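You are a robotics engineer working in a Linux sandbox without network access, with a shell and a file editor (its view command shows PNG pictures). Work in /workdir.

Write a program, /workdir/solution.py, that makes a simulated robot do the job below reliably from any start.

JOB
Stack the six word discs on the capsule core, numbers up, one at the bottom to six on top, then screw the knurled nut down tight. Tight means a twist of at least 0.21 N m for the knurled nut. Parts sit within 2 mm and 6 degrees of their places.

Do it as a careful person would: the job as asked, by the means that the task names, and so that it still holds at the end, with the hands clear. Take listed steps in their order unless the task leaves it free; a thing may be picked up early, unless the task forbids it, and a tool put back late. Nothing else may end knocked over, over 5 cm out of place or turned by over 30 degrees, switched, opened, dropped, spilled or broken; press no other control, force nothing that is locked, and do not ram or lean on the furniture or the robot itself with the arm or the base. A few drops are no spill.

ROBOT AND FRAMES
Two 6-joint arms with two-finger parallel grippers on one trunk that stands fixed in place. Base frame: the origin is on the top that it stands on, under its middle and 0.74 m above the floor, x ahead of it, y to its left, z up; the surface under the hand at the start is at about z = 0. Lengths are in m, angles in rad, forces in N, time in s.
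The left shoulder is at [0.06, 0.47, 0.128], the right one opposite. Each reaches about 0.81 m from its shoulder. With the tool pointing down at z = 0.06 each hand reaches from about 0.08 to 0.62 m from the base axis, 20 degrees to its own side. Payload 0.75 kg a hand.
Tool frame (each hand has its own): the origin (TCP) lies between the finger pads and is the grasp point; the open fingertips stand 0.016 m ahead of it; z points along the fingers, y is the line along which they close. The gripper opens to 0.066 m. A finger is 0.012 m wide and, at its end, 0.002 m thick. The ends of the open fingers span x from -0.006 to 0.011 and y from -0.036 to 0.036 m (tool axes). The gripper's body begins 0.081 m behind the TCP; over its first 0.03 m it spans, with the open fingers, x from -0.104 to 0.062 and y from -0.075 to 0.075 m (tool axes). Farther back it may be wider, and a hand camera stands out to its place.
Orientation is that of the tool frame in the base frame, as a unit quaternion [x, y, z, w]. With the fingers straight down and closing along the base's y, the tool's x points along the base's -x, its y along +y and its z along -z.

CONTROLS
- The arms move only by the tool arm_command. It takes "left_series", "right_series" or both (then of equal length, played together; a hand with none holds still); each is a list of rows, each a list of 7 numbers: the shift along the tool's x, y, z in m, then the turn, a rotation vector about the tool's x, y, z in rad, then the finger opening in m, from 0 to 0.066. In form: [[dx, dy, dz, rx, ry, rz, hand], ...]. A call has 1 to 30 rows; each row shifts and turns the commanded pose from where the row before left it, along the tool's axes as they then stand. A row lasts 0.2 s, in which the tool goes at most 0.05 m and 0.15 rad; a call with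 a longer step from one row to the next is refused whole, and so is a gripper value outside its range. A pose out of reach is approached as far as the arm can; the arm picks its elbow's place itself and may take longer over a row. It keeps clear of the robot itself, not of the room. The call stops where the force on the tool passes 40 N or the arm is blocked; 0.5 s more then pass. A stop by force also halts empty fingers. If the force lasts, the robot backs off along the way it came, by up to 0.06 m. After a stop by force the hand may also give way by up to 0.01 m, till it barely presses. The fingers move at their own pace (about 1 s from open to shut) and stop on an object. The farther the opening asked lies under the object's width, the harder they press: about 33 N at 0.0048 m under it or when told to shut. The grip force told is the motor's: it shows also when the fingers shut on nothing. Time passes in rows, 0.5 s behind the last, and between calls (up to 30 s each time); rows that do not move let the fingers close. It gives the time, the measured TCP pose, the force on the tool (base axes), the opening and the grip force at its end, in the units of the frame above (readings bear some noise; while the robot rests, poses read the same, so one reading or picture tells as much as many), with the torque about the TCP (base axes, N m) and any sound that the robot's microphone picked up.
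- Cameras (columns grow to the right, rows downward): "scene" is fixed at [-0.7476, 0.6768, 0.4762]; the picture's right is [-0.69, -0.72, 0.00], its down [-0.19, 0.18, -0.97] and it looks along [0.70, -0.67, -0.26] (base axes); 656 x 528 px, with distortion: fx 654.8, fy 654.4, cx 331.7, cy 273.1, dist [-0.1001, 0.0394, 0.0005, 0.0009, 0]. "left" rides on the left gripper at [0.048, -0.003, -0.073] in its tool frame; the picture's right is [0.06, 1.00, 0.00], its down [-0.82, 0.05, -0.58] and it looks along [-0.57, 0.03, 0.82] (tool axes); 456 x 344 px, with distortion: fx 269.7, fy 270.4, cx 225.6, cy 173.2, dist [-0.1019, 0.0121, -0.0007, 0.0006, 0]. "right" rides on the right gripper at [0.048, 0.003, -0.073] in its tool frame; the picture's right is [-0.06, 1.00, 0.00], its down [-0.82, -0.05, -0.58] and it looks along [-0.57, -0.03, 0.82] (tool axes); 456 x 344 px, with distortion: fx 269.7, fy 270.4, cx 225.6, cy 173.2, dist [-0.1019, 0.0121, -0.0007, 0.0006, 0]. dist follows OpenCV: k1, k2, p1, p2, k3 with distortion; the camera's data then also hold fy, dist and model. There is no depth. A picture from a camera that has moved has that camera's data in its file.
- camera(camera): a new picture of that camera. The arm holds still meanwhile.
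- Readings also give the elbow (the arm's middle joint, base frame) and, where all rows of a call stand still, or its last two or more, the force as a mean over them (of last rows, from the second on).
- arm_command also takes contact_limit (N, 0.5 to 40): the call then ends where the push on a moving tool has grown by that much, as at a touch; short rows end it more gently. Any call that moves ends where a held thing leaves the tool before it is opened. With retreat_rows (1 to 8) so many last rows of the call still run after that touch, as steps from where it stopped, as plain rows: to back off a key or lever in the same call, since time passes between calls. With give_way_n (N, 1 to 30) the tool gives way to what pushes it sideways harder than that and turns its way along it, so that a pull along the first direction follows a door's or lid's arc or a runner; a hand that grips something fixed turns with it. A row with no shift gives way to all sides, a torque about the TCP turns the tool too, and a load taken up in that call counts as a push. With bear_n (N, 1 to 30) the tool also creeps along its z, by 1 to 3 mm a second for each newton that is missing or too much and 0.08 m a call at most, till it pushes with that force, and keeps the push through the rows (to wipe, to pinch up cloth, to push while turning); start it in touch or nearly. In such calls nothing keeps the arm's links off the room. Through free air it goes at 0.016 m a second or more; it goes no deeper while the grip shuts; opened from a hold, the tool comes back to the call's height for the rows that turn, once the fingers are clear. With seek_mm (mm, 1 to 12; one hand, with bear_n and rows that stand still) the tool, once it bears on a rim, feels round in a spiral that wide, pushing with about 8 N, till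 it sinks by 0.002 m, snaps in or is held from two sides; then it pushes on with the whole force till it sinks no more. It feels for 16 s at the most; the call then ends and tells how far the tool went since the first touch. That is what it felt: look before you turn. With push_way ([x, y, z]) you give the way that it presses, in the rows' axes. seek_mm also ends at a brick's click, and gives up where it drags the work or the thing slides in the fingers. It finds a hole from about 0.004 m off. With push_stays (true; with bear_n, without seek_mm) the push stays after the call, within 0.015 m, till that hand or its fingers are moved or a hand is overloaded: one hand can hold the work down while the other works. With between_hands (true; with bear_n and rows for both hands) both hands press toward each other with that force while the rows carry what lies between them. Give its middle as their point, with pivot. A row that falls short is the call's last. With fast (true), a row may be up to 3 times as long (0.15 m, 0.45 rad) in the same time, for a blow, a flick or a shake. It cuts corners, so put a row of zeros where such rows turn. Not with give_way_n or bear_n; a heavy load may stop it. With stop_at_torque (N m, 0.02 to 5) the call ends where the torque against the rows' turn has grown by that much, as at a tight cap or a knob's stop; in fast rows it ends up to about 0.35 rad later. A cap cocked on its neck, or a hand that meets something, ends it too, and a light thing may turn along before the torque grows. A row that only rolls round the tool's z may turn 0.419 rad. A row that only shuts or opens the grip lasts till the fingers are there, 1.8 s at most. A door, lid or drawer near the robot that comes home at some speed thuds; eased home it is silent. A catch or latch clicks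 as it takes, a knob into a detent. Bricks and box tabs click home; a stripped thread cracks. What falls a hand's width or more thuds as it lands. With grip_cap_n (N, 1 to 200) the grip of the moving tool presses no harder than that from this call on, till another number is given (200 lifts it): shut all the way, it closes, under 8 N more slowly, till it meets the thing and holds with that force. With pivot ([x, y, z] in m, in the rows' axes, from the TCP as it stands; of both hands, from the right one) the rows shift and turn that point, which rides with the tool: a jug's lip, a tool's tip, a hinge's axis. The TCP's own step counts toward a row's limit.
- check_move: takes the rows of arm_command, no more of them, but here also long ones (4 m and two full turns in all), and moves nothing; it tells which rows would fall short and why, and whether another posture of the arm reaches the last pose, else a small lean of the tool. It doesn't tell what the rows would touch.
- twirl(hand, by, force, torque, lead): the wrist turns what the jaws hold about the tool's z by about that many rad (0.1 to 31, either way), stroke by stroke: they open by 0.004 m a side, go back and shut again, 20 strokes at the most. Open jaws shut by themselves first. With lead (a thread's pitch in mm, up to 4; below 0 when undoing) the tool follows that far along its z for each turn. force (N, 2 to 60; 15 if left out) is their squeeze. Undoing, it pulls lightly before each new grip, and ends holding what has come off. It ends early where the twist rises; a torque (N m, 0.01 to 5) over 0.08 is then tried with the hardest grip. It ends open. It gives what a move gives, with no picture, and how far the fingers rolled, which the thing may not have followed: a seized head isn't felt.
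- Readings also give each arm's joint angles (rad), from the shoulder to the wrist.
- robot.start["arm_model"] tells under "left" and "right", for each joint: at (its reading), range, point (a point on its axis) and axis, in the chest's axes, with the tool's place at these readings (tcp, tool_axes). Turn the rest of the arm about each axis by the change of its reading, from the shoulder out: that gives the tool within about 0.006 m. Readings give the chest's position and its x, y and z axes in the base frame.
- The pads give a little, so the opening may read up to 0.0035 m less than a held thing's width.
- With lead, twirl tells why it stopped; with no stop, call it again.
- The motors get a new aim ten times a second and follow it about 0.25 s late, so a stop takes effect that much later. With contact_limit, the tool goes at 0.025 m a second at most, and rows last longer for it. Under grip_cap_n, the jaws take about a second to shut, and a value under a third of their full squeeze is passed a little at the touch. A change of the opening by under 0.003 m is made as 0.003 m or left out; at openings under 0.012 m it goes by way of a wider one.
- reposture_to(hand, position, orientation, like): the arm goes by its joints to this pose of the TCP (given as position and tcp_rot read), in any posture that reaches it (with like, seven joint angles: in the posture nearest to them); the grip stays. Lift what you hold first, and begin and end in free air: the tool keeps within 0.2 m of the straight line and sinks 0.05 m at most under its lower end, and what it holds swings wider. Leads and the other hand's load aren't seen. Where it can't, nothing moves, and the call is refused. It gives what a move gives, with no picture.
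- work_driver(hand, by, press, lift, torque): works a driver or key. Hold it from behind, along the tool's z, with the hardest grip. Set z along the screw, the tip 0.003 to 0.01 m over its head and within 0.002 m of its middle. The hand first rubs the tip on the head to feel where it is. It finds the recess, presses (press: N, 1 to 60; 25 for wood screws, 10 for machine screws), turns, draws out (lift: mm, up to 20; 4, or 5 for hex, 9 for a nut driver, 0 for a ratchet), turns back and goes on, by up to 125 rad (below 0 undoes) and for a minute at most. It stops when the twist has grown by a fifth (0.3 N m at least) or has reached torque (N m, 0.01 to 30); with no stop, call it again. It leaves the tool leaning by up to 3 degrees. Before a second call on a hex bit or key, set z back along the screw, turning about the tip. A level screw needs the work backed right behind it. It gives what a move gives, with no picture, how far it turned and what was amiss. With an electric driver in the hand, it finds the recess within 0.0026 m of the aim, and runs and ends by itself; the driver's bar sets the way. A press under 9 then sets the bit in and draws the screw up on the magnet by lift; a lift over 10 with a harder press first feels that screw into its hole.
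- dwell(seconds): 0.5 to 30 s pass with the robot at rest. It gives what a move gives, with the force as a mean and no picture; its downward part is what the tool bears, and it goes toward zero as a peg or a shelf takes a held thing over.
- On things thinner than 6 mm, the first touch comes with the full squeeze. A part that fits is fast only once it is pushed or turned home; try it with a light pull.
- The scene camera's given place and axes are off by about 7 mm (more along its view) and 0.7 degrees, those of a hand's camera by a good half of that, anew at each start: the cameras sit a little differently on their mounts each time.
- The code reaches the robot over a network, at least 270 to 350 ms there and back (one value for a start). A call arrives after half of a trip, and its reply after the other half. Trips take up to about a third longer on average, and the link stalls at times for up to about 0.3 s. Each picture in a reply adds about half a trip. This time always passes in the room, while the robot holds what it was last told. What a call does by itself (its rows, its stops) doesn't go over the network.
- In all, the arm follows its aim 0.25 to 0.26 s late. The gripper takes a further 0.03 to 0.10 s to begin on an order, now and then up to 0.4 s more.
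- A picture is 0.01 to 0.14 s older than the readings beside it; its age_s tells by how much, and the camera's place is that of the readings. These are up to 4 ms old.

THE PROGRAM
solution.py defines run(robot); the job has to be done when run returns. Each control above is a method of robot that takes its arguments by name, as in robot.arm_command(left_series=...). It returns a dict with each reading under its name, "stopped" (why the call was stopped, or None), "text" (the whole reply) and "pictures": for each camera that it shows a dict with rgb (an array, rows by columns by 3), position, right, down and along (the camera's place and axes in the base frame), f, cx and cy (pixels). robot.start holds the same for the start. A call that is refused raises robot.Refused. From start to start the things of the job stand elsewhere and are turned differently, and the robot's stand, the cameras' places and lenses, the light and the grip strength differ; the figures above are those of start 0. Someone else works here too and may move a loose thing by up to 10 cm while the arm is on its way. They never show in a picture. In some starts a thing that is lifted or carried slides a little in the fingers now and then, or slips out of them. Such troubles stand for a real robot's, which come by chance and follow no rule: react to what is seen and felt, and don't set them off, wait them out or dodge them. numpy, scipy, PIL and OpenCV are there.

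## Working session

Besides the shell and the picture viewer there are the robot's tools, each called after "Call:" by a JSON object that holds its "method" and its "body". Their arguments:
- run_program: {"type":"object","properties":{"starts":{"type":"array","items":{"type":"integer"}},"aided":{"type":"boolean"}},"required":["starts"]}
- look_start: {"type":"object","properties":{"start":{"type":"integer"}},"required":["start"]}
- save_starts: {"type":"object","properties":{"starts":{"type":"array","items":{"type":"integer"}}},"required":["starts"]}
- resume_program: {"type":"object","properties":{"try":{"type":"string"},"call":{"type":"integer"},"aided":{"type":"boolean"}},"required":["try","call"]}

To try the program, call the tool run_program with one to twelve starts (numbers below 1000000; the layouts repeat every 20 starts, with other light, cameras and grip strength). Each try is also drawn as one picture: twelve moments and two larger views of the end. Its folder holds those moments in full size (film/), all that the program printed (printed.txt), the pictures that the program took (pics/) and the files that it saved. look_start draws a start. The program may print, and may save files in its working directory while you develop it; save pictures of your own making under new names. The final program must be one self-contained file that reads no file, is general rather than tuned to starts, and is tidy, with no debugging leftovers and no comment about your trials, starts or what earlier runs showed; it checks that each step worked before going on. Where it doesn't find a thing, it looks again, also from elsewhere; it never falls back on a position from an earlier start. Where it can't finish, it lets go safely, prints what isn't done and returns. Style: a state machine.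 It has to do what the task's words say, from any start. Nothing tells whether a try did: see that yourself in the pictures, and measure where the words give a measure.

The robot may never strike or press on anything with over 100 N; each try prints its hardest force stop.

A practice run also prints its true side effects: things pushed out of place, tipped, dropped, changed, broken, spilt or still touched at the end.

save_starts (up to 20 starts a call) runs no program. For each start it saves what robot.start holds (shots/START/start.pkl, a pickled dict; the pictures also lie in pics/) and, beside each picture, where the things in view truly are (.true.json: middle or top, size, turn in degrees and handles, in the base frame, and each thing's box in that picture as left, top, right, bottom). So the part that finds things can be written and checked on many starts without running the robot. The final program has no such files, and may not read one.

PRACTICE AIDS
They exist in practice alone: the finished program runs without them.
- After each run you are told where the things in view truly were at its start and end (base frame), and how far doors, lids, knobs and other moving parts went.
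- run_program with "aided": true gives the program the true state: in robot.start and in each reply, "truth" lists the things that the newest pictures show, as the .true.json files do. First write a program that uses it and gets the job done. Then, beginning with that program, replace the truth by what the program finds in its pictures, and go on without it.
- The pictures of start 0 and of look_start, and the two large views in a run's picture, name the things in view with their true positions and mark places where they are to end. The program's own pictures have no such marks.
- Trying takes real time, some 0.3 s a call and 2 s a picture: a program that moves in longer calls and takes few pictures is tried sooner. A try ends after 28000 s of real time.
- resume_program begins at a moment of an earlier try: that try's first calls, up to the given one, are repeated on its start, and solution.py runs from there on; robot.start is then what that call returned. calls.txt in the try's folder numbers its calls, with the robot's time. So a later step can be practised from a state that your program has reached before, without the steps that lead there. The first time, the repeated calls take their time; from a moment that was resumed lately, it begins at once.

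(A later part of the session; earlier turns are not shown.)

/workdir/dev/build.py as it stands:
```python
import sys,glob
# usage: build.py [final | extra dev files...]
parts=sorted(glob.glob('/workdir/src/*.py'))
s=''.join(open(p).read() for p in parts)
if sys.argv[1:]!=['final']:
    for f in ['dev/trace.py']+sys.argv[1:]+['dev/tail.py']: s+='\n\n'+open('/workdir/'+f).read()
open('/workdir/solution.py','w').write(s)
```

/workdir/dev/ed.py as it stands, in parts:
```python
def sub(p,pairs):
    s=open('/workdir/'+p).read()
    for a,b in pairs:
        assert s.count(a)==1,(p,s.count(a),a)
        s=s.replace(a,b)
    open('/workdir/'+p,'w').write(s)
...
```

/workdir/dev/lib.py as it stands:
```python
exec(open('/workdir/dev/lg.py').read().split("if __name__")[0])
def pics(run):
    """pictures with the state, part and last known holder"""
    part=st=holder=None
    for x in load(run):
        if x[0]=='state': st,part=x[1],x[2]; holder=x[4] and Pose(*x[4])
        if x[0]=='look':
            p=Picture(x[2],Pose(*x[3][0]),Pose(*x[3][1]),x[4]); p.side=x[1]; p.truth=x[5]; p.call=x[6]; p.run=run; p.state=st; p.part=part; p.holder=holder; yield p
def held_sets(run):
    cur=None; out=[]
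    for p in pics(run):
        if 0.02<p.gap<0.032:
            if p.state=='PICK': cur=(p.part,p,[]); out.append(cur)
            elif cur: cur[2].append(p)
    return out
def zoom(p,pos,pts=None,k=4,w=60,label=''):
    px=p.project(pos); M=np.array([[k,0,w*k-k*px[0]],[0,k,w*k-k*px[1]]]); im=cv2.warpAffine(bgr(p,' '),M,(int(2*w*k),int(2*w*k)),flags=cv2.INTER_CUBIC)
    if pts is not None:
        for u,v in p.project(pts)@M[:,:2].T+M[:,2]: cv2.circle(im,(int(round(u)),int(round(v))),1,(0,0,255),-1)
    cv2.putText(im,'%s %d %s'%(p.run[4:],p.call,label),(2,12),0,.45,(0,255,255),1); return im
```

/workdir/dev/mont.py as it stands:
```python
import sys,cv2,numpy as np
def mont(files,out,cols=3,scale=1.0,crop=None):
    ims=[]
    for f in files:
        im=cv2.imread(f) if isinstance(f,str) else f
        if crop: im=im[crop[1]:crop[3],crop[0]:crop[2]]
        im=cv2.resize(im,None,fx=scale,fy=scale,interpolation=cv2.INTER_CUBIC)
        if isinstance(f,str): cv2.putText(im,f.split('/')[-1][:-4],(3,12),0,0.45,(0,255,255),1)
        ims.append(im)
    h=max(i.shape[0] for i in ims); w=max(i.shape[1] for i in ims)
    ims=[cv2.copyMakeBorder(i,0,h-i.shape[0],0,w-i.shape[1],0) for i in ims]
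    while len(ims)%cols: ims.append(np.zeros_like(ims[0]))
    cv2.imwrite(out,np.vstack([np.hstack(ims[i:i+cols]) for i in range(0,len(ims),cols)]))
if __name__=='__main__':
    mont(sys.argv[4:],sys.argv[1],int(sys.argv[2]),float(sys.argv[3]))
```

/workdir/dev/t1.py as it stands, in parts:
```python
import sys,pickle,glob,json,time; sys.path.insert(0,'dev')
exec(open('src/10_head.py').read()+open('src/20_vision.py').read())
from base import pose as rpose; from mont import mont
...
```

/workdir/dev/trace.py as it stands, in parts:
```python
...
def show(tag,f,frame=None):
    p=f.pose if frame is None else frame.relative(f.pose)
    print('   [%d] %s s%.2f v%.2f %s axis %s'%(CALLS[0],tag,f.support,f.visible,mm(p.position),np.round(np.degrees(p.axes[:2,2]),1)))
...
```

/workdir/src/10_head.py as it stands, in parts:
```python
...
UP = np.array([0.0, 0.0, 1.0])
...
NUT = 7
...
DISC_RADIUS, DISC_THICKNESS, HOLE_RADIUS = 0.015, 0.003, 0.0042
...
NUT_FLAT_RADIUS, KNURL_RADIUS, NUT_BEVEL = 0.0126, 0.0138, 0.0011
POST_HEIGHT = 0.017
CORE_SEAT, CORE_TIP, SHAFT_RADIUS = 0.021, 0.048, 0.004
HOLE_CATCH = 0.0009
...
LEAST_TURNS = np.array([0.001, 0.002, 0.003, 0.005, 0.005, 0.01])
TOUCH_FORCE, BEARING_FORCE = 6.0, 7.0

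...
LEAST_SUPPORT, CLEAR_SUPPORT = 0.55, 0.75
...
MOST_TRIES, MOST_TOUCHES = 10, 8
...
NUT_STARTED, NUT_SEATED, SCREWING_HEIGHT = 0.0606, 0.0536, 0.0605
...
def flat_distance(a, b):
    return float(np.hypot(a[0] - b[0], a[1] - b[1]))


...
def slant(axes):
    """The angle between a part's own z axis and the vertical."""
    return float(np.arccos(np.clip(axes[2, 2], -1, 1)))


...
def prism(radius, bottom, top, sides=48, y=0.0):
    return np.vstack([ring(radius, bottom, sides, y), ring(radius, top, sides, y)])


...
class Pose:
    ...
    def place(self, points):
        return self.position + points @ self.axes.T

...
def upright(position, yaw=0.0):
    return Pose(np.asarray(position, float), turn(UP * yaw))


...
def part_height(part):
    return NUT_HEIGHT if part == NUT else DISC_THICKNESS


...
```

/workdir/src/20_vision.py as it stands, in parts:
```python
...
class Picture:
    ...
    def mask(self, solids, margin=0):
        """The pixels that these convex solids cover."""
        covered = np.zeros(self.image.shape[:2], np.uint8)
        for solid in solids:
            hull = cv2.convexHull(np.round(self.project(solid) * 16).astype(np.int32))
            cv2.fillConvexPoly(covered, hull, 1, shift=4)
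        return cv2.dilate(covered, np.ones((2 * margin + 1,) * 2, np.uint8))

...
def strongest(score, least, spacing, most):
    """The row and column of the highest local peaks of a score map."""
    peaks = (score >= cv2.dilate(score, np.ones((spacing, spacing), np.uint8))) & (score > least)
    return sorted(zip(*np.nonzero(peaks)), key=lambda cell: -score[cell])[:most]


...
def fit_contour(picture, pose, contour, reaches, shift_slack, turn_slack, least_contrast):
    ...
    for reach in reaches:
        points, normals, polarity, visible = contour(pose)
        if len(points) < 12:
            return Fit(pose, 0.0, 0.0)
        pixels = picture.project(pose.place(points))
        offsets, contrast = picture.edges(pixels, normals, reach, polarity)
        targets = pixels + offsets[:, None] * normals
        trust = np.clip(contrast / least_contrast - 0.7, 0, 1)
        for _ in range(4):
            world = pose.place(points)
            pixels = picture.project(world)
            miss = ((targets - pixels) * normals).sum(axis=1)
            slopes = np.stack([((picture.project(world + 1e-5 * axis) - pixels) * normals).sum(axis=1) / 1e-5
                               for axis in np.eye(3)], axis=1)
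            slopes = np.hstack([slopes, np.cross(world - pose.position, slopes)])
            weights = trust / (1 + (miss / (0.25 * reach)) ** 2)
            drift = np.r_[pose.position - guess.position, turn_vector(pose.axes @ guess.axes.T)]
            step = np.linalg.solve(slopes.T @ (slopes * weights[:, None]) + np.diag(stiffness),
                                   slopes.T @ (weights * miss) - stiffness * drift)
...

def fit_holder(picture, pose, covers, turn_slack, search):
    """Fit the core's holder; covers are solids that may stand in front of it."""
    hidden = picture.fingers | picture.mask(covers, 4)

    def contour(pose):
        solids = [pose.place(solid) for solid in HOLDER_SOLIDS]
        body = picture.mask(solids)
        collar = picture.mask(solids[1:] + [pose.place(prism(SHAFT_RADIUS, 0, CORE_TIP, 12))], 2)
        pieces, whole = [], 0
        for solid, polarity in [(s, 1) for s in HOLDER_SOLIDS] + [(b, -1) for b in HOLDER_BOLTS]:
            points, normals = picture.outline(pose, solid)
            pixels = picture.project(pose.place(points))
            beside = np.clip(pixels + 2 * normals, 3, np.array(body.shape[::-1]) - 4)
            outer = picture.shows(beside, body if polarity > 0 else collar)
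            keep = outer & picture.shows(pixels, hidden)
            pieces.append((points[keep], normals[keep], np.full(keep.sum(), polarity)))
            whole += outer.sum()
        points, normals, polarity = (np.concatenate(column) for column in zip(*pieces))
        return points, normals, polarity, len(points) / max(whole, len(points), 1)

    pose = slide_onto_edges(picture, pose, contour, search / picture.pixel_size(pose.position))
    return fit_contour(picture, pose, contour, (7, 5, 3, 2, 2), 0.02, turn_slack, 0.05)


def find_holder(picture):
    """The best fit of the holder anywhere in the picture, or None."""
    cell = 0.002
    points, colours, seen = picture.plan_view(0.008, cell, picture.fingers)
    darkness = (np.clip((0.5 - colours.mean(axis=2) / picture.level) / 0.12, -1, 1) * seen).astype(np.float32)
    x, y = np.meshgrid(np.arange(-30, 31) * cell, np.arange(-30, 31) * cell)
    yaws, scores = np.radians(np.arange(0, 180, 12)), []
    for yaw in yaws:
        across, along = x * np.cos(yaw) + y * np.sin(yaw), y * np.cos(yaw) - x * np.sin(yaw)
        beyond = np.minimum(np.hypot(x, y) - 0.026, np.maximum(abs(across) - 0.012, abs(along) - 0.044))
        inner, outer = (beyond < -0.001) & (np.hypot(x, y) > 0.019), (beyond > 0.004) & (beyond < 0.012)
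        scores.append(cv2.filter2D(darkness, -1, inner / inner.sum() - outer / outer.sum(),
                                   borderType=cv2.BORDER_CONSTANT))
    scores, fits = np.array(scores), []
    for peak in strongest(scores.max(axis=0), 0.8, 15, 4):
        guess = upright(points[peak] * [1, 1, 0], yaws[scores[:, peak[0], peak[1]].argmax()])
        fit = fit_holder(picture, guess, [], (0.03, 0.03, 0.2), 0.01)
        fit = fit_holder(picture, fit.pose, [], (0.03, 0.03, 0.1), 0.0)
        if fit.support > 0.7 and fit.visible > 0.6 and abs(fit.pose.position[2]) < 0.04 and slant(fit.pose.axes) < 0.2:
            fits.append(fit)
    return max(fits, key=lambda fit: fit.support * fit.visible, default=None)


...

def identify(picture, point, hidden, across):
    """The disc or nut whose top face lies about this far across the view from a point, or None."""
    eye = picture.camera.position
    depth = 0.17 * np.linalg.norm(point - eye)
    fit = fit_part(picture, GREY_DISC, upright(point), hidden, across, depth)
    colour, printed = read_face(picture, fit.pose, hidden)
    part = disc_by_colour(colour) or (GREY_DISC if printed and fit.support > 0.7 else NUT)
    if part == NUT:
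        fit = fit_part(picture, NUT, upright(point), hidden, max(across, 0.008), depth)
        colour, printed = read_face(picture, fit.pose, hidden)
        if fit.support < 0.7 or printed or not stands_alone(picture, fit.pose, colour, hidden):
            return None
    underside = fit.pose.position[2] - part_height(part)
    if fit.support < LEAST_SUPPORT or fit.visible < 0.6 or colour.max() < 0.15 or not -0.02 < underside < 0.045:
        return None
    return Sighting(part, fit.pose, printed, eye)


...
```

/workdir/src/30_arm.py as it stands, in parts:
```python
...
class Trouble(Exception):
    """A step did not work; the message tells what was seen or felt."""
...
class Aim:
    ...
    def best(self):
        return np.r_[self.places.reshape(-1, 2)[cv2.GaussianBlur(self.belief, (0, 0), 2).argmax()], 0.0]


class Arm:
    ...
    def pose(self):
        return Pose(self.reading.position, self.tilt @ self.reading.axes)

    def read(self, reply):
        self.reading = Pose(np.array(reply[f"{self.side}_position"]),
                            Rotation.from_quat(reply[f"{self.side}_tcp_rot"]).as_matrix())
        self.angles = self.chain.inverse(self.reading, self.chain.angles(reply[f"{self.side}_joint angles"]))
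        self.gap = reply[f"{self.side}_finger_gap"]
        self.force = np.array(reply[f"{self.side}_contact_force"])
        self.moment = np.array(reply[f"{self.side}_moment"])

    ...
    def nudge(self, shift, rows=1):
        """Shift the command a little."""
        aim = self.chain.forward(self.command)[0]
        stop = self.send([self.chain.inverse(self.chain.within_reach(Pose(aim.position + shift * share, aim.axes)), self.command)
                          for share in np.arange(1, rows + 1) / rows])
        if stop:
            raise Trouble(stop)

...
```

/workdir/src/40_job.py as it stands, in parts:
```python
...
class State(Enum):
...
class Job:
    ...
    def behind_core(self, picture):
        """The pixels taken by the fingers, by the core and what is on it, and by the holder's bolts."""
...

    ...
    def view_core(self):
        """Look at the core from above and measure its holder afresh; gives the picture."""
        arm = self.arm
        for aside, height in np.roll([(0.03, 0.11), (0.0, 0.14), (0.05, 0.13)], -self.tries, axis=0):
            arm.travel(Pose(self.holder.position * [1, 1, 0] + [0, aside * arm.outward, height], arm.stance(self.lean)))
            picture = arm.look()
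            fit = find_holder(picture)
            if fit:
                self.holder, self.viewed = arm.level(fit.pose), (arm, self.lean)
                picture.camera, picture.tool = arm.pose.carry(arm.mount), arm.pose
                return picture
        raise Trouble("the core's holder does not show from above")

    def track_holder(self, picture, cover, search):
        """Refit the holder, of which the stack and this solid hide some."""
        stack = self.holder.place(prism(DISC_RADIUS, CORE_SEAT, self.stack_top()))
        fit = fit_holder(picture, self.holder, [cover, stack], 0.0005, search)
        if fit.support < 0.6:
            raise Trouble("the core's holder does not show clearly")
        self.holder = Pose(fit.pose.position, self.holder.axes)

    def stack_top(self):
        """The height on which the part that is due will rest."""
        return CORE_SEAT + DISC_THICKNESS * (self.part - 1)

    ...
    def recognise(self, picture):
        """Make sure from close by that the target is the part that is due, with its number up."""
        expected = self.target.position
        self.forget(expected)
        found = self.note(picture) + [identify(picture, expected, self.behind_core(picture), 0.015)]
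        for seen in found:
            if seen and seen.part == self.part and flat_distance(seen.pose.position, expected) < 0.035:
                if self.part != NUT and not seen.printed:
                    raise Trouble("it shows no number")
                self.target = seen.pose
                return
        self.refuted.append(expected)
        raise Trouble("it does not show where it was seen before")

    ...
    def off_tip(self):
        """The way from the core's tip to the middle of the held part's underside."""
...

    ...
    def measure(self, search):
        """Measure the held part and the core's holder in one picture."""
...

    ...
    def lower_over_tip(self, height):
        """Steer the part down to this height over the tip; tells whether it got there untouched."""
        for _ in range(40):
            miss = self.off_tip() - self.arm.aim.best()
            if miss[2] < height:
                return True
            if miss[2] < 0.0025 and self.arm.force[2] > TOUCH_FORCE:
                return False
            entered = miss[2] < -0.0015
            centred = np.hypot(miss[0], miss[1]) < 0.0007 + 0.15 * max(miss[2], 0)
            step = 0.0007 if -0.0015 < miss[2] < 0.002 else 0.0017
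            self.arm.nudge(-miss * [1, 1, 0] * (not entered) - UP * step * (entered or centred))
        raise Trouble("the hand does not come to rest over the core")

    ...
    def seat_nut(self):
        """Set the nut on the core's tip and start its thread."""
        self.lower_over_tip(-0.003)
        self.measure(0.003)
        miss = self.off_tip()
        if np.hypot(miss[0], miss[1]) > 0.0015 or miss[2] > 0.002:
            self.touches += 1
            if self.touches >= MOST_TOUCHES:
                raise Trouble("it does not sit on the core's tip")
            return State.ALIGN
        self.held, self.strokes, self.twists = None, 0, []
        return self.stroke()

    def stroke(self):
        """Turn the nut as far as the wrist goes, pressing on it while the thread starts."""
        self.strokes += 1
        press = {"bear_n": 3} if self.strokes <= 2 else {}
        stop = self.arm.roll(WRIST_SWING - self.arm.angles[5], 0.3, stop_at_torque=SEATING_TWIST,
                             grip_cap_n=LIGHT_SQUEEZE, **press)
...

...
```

```bash
cd /workdir && cat dev/lg.py | head -40; cat > dev/h4.py <<'EOF'
exec(open('/workdir/dev/lib.py').read())
import glob
for run in sys.argv[1:]:
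    out=[]
    for p in pics(run):
        if p.state in('INSPECT',) and p.holder is not None:
            top=CORE_SEAT+DISC_THICKNESS*p.part if p.part<7 else NUT_STARTED
            r=[]
            for cov in (0,1):
                g=p.holder
                covers=[g.place(prism(DISC_RADIUS,CORE_SEAT,top))] if cov else []
                f=fit_holder(p,g,covers,(0.03,0.03,0.2),0.012)
                covers=[f.pose.place(prism(DISC_RADIUS,CORE_SEAT,top))] if cov else []
                f=fit_holder(p,f.pose,covers,(0.03,0.03,0.1),0.0)
                r.append(f)
            h=find_holder(p)
            out.append('%d: %.2f/%.2f %.2f/%.2f d%.1f %s'%(p.part,r[0].support,r[0].visible,r[1].support,r[1].visible,1000*np.linalg.norm(r[1].pose.position-p.holder.position),'%.1f'%(1000*np.linalg.norm(h.pose.position-r[1].pose.position)) if h else None))
    print(run,' | '.join(out))
EOF
python dev/h4.py 021_start48 021_start41 021_start42 021_start43 021_start44 021_start46
```

```text
import sys,pickle,glob,time; sys.path.insert(0,'/workdir/dev')
exec(''.join(open(f).read() for f in sorted(glob.glob('/workdir/src/*.py'))))
from mont import mont
np.set_printoptions(precision=1,suppress=True,linewidth=220)
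def mm(v): return np.round(np.asarray(v)*1000,1)
def load(run):
    f=glob.glob(f'/workdir/runs/{run}*/log.pkl')[0]; return pickle.load(open(f,'rb'))
def looks(run):
    for x in load(run):
        if x[0]=='look':
            p=Picture(x[2],Pose(*x[3][0]),Pose(*x[3][1]),x[4]); p.side=x[1]; p.truth=x[5]; p.call=x[6]; p.extra=x[7] if len(x)>7 else None; yield p
def bgr(p,label=None):
    im=np.ascontiguousarray(p.image[:,:,::-1]).astype(np.uint8); cv2.putText(im,label or f'{p.call} {p.side}',(3,12),0,0.45,(0,255,255),1); return im
def dots(im,p,pts,col=(0,0,255),s=1):
    for u,v in p.project(pts): cv2.circle(im,(int(round((u+.5)*s-.5)),int(round((v+.5)*s-.5))),0 if s<2 else 1,col,-1)
if __name__=='__main__':
    want=[int(a) for a in sys.argv[2:]]
    ims=[bgr(p) for p in looks(sys.argv[1]) if p.call in want]
    mont(ims,'/workdir/dev/m.png',min(4,len(ims)),1)
021_start48 1: 0.94/1.00 0.94/1.00 d0.7 0.0 | 2: 0.91/1.00 0.92/1.00 d1.2 0.0 | 3: 0.92/1.00 0.92/0.92 d0.7 0.0 | 4: 0.92/1.00 0.91/0.85 d0.9 0.0 | 5: 0.93/1.00 0.92/0.80 d0.8 0.1 | 6: 0.82/1.00 0.91/0.77 d0.7 0.1 | 7: 0.94/0.99 0.93/0.65 d1.0 0.1 | 7: 0.64/1.00 0.83/0.68 d2.1 None | 7: 0.65/1.00 0.87/0.67 d1.3 None | 7: 0.77/0.97 0.85/0.62 d1.8 None | 7: 0.64/1.00 0.88/0.69 d1.4 None | 7: 0.83/0.98 0.91/0.63 d1.4 0.6 | 7: 0.67/1.00 0.92/0.67 d1.9 None | 7: 0.65/1.00 0.86/0.68 d1.1 None | 7: 0.84/0.99 0.86/0.64 d0.2 None | 7: 0.64/1.00 0.85/0.69 d1.5 None | 7: 0.80/0.98 0.89/0.63 d0.8 0.4 | 7: 0.64/1.00 0.87/0.68 d2.5 None | 7: 0.67/1.00 0.92/0.68 d1.4 None | 7: 0.82/0.99 0.88/0.65 d0.9 None | 7: 0.65/1.00 0.87/0.68 d1.5 None | 7: 0.81/0.99 0.90/0.65 d0.6 0.5
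021_start41 1: 0.90/1.00 0.90/1.00 d1.7 0.0 | 2: 0.90/1.00 0.90/0.99 d1.2 0.0 | 3: 0.90/1.00 0.90/0.93 d1.0 0.1 | 4: 0.91/1.00 0.93/0.86 d1.3 0.1 | 5: 0.90/1.00 0.88/0.79 d2.4 0.2 | 6: 0.84/1.00 0.90/0.75 d1.0 0.1 | 7: 0.78/1.00 0.82/0.68 d3.5 None | 7: 0.77/1.00 0.76/0.68 d2.7 None | 7: 0.87/0.98 0.82/0.64 d1.6 0.4 | 7: 0.87/0.98 0.83/0.65 d0.5 0.2 | 7: 0.76/1.00 0.77/0.68 d1.6 None | 7: 0.83/0.97 0.74/0.64 d1.2 0.6
021_start42 1: 0.92/1.00 0.92/1.00 d3.9 0.0 | 2: 0.91/1.00 0.91/1.00 d1.8 0.0 | 3: 0.93/1.00 0.94/0.91 d2.5 0.0 | 4: 0.92/1.00 0.91/0.86 d1.9 0.0 | 5: 0.94/1.00 0.96/0.92 d1.0 0.0 | 5: 0.95/1.00 0.96/0.92 d2.3 0.0 | 6: 0.84/1.00 0.94/0.77 d2.1 0.2 | 7: 0.68/1.00 0.92/0.67 d2.1 None | 7: 0.94/1.00 0.93/0.64 d0.7 0.2
021_start43 1: 0.91/1.00 0.91/1.00 d0.6 0.0 | 2: 0.90/1.00 0.91/0.99 d0.6 0.0 | 3: 0.91/1.00 0.91/0.95 d0.9 0.0 | 4: 0.91/1.00 0.91/0.86 d0.8 0.0 | 5: 0.88/1.00 0.89/0.83 d1.0 0.3 | 6: 0.81/1.00 0.92/0.77 d1.0 0.2 | 7: 0.70/1.00 0.88/0.69 d2.1 1.5
021_start44 1: 0.95/1.00 0.95/1.00 d0.6 0.0 | 2: 0.94/1.00 0.94/0.99 d1.3 0.0 | 3: 0.93/0.81 0.92/0.70 d1.6 0.0 | 4: 0.91/0.86 0.90/0.66 d0.2 0.1 | 5: 0.93/1.00 0.96/0.82 d0.8 0.1 | 6: 0.77/1.00 0.91/0.73 d0.9 0.1 | 7: 0.69/1.00 0.94/0.66 d0.6 None | 7: 0.93/0.99 0.93/0.67 d2.0 0.4
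021_start46 1: 0.94/1.00 0.94/1.00 d1.5 0.0 | 2: 0.93/1.00 0.94/0.99 d1.2 0.0 | 3: 0.92/1.00 0.91/0.95 d1.2 0.0 | 4: 0.91/1.00 0.91/0.87 d1.0 0.0 | 5: 0.89/1.00 0.90/0.82 d0.9 0.0 | 6: 0.84/1.00 0.91/0.78 d1.1 0.2 | 7: 0.71/1.00 0.90/0.68 d1.3 None | 7: 0.95/1.00 0.96/0.70 d1.9 0.2
```

```bash
cd /workdir && cat dev/ed.py && cat > /tmp/e1.py <<'EOF'
exec(open('dev/ed.py').read())
sub('src/20_vision.py',[
('''def fit_holder(picture, pose, covers, turn_slack, search):
    """Fit the core's holder; covers are solids that may stand in front of it."""
    hidden = picture.fingers | picture.mask(covers, 4)

    def contour(pose):
''','''def fit_holder(picture, pose, top, covers, turn_slack, search):
    """Fit the core's holder, which is stacked up to the height top; covers are solids in front of it."""
    def contour(pose):
        hidden = picture.fingers | picture.mask(covers + [pose.place(prism(DISC_RADIUS, CORE_SEAT, top))], 4)
'''),
('''def find_holder(picture):
    """The best fit of the holder anywhere in the picture, or None."""
''','''def holder_guesses(picture):
    """Rough poses of dark things that are shaped like the holder."""
'''),
('''    scores, fits = np.array(scores), []
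    for peak in strongest(scores.max(axis=0), 0.8, 15, 4):
        guess = upright(points[peak] * [1, 1, 0], yaws[scores[:, peak[0], peak[1]].argmax()])
        fit = fit_holder(picture, guess, [], (0.03, 0.03, 0.2), 0.01)
        fit = fit_holder(picture, fit.pose, [], (0.03, 0.03, 0.1), 0.0)
        if fit.support > 0.7 and fit.visible > 0.6 and abs(fit.pose.position[2]) < 0.04 and slant(fit.pose.axes) < 0.2:
            fits.append(fit)
    return max(fits, key=lambda fit: fit.support * fit.visible, default=None)
''','''    scores = np.array(scores)
    return [upright(points[peak] * [1, 1, 0], yaws[scores[:, peak[0], peak[1]].argmax()])
            for peak in strongest(scores.max(axis=0), 0.8, 15, 4)]


def find_holder(picture, top=CORE_SEAT, known=None):
    """The best fit of the holder, or None; near a place where it is known to be, less has to show."""
    fits = []
    for guess in holder_guesses(picture) + [known] * bool(known):
        fit = fit_holder(picture, guess, top, [], (0.03, 0.03, 0.2), 0.012)
        fit = fit_holder(picture, fit.pose, top, [], (0.03, 0.03, 0.1), 0.0)
        expected = known and flat_distance(fit.pose.position, known.position) < 0.025
        if (fit.support > (0.62 if expected else 0.7) and fit.visible > (0.45 if expected else 0.6)
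                and abs(fit.pose.position[2]) < 0.04 and slant(fit.pose.axes) < 0.2):
            fits.append(fit)
    return max(fits, key=lambda fit: fit.support * fit.visible, default=None)
'''),
('''def identify(picture, point, hidden, across):
    """The disc or nut whose top face lies about this far across the view from a point, or None."""
''','''def identify(picture, point, hidden, across, nut_support=0.7):
    """The disc or nut whose top face lies about this far across the view from a point, or None."""
'''),
("if fit.support < 0.7 or printed or not","if fit.support < nut_support or printed or not"),
])
sub('src/40_job.py',[
("            fit = find_holder(picture)\n","            fit = find_holder(picture, self.stack_top() + part_height(self.part), self.holder)\n"),
('''        stack = self.holder.place(prism(DISC_RADIUS, CORE_SEAT, self.stack_top()))
        fit = fit_holder(picture, self.holder, [cover, stack], 0.0005, search)
        if fit.support < 0.6:
''','''        fit = fit_holder(picture, self.holder, self.stack_top(), [cover], 0.0005, search)
        if fit.support < 0.42:
'''),
("[identify(picture, expected, self.behind_core(picture), 0.015)]","[identify(picture, expected, self.behind_core(picture), 0.015, LEAST_SUPPORT)]"),
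('''        for _ in range(4):
            self.lower_over_tip(0.005)
''','''        for _ in range(4):
            self.lower_over_tip(0.009 if self.part == NUT else 0.005)
'''),
('''        for _ in range(40):
            miss = self.off_tip() - self.arm.aim.best()
            if miss[2] < height:
                return True
            if miss[2] < 0.0025 and self.arm.force[2] > TOUCH_FORCE:
                return False
            entered = miss[2] < -0.0015
            centred = np.hypot(miss[0], miss[1]) < 0.0007 + 0.15 * max(miss[2], 0)
''','''        slack, guided = (0.0012, 0.002) if self.part == NUT else (0.0007, -0.0015)
        for count in range(40):
            miss = self.off_tip() - self.arm.aim.best()
            if miss[2] < height:
                return True
            if self.arm.force[2] > (TOUCH_FORCE if miss[2] < 0.0025 else PRESSING_FORCE):
                return False
            entered = miss[2] < guided
            centred = np.hypot(miss[0], miss[1]) < slack + 0.15 * max(miss[2], 0) + 0.0001 * max(count - 15, 0)
'''),
('''        """Set the nut on the core's tip and start its thread."""
        self.lower_over_tip(-0.003)
        self.measure(0.003)
        miss = self.off_tip()
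        if np.hypot(miss[0], miss[1]) > 0.0015 or miss[2] > 0.002:
            self.touches += 1
            if self.touches >= MOST_TOUCHES:
                raise Trouble("it does not sit on the core's tip")
            return State.ALIGN
        self.held, self.strokes, self.twists = None, 0, []
        return self.stroke()
''','''        """Set the nut on the core's tip and start its thread.

        The core is loose in its socket and would come up with the nut, so the nut is not lifted again.
        """
        self.strokes, self.twists = 0, []
        try:
            for touch in range(MOST_TOUCHES):
                self.lower_over_tip(-0.003)
                self.measure(0.003)
                miss = self.off_tip() * [1, 1, 0]
                if np.linalg.norm(miss) < 0.002 + 0.0003 * touch:
                    return self.stroke()
                self.arm.nudge(UP * 0.001 - miss)
            raise Trouble("it does not sit on the core's tip")
        finally:
            self.held = None
'''),
])
sub('src/10_head.py',[("TOUCH_FORCE, BEARING_FORCE = 6.0, 7.0","TOUCH_FORCE, BEARING_FORCE, PRESSING_FORCE = 6.0, 7.0, 14.0"),("POST_HEIGHT = 0.017\n","")])
EOF
python /tmp/e1.py && grep -n "POST_HEIGHT" src/*.py dev/trace.py; grep -h "    e \[" runs/021_start4*/printed.txt | python -c "
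import sys,re,numpy as np
A=np.array([[float(x) for x in re.findall(r'-?\d+\.?\d*',l.split('e ')[1])] for l in sys.stdin])
for lo,hi in((-9,-2),(-2,0),(0,2.5),(2.5,4),(4,6),(6,30)):
    m=(A[:,2]>lo)&(A[:,2]<=hi); print(lo,hi,m.sum(),np.percentile(A[m,5],[0,10,50,90,99,100]))
"
```

```text
def sub(p,pairs):
    s=open('/workdir/'+p).read()
    for a,b in pairs:
        assert s.count(a)==1,(p,s.count(a),a)
        s=s.replace(a,b)
    open('/workdir/'+p,'w').write(s)
def span(p,a,b,new):
    s=open('/workdir/'+p).read(); i=s.index(a); j=s.index(b,i) if b else len(s)
    open('/workdir/'+p,'w').write(s[:i]+new+s[j:])
-9 -2 129 [-0.7  0.7  2.1  3.2 11.7 13.9]
-2 0 164 [-2.2  -0.3   1.5   6.9  11.38 14.8 ]
0 2.5 265 [-3.6   -1.3    1.5    5.28  11.408 18.   ]
2.5 4 156 [-3.    -1.8    1.15   2.55  15.275 16.7  ]
4 6 193 [-2.8   -1.5    1.6    9.2   20.908 22.1  ]
6 30 249 [-3.7   -0.7    1.9   17.02  36.492 40.1  ]
```

```bash
cd /workdir && python dev/build.py && python -c "import ast;ast.parse(open('solution.py').read())" && cat dev/tail.py
```

```text
_run=run
def run(robot):
    try: _run(Spy(robot))
    except Exception: print(traceback.format_exc())
    pickle.dump(LOG,open('log.pkl','wb'))
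```

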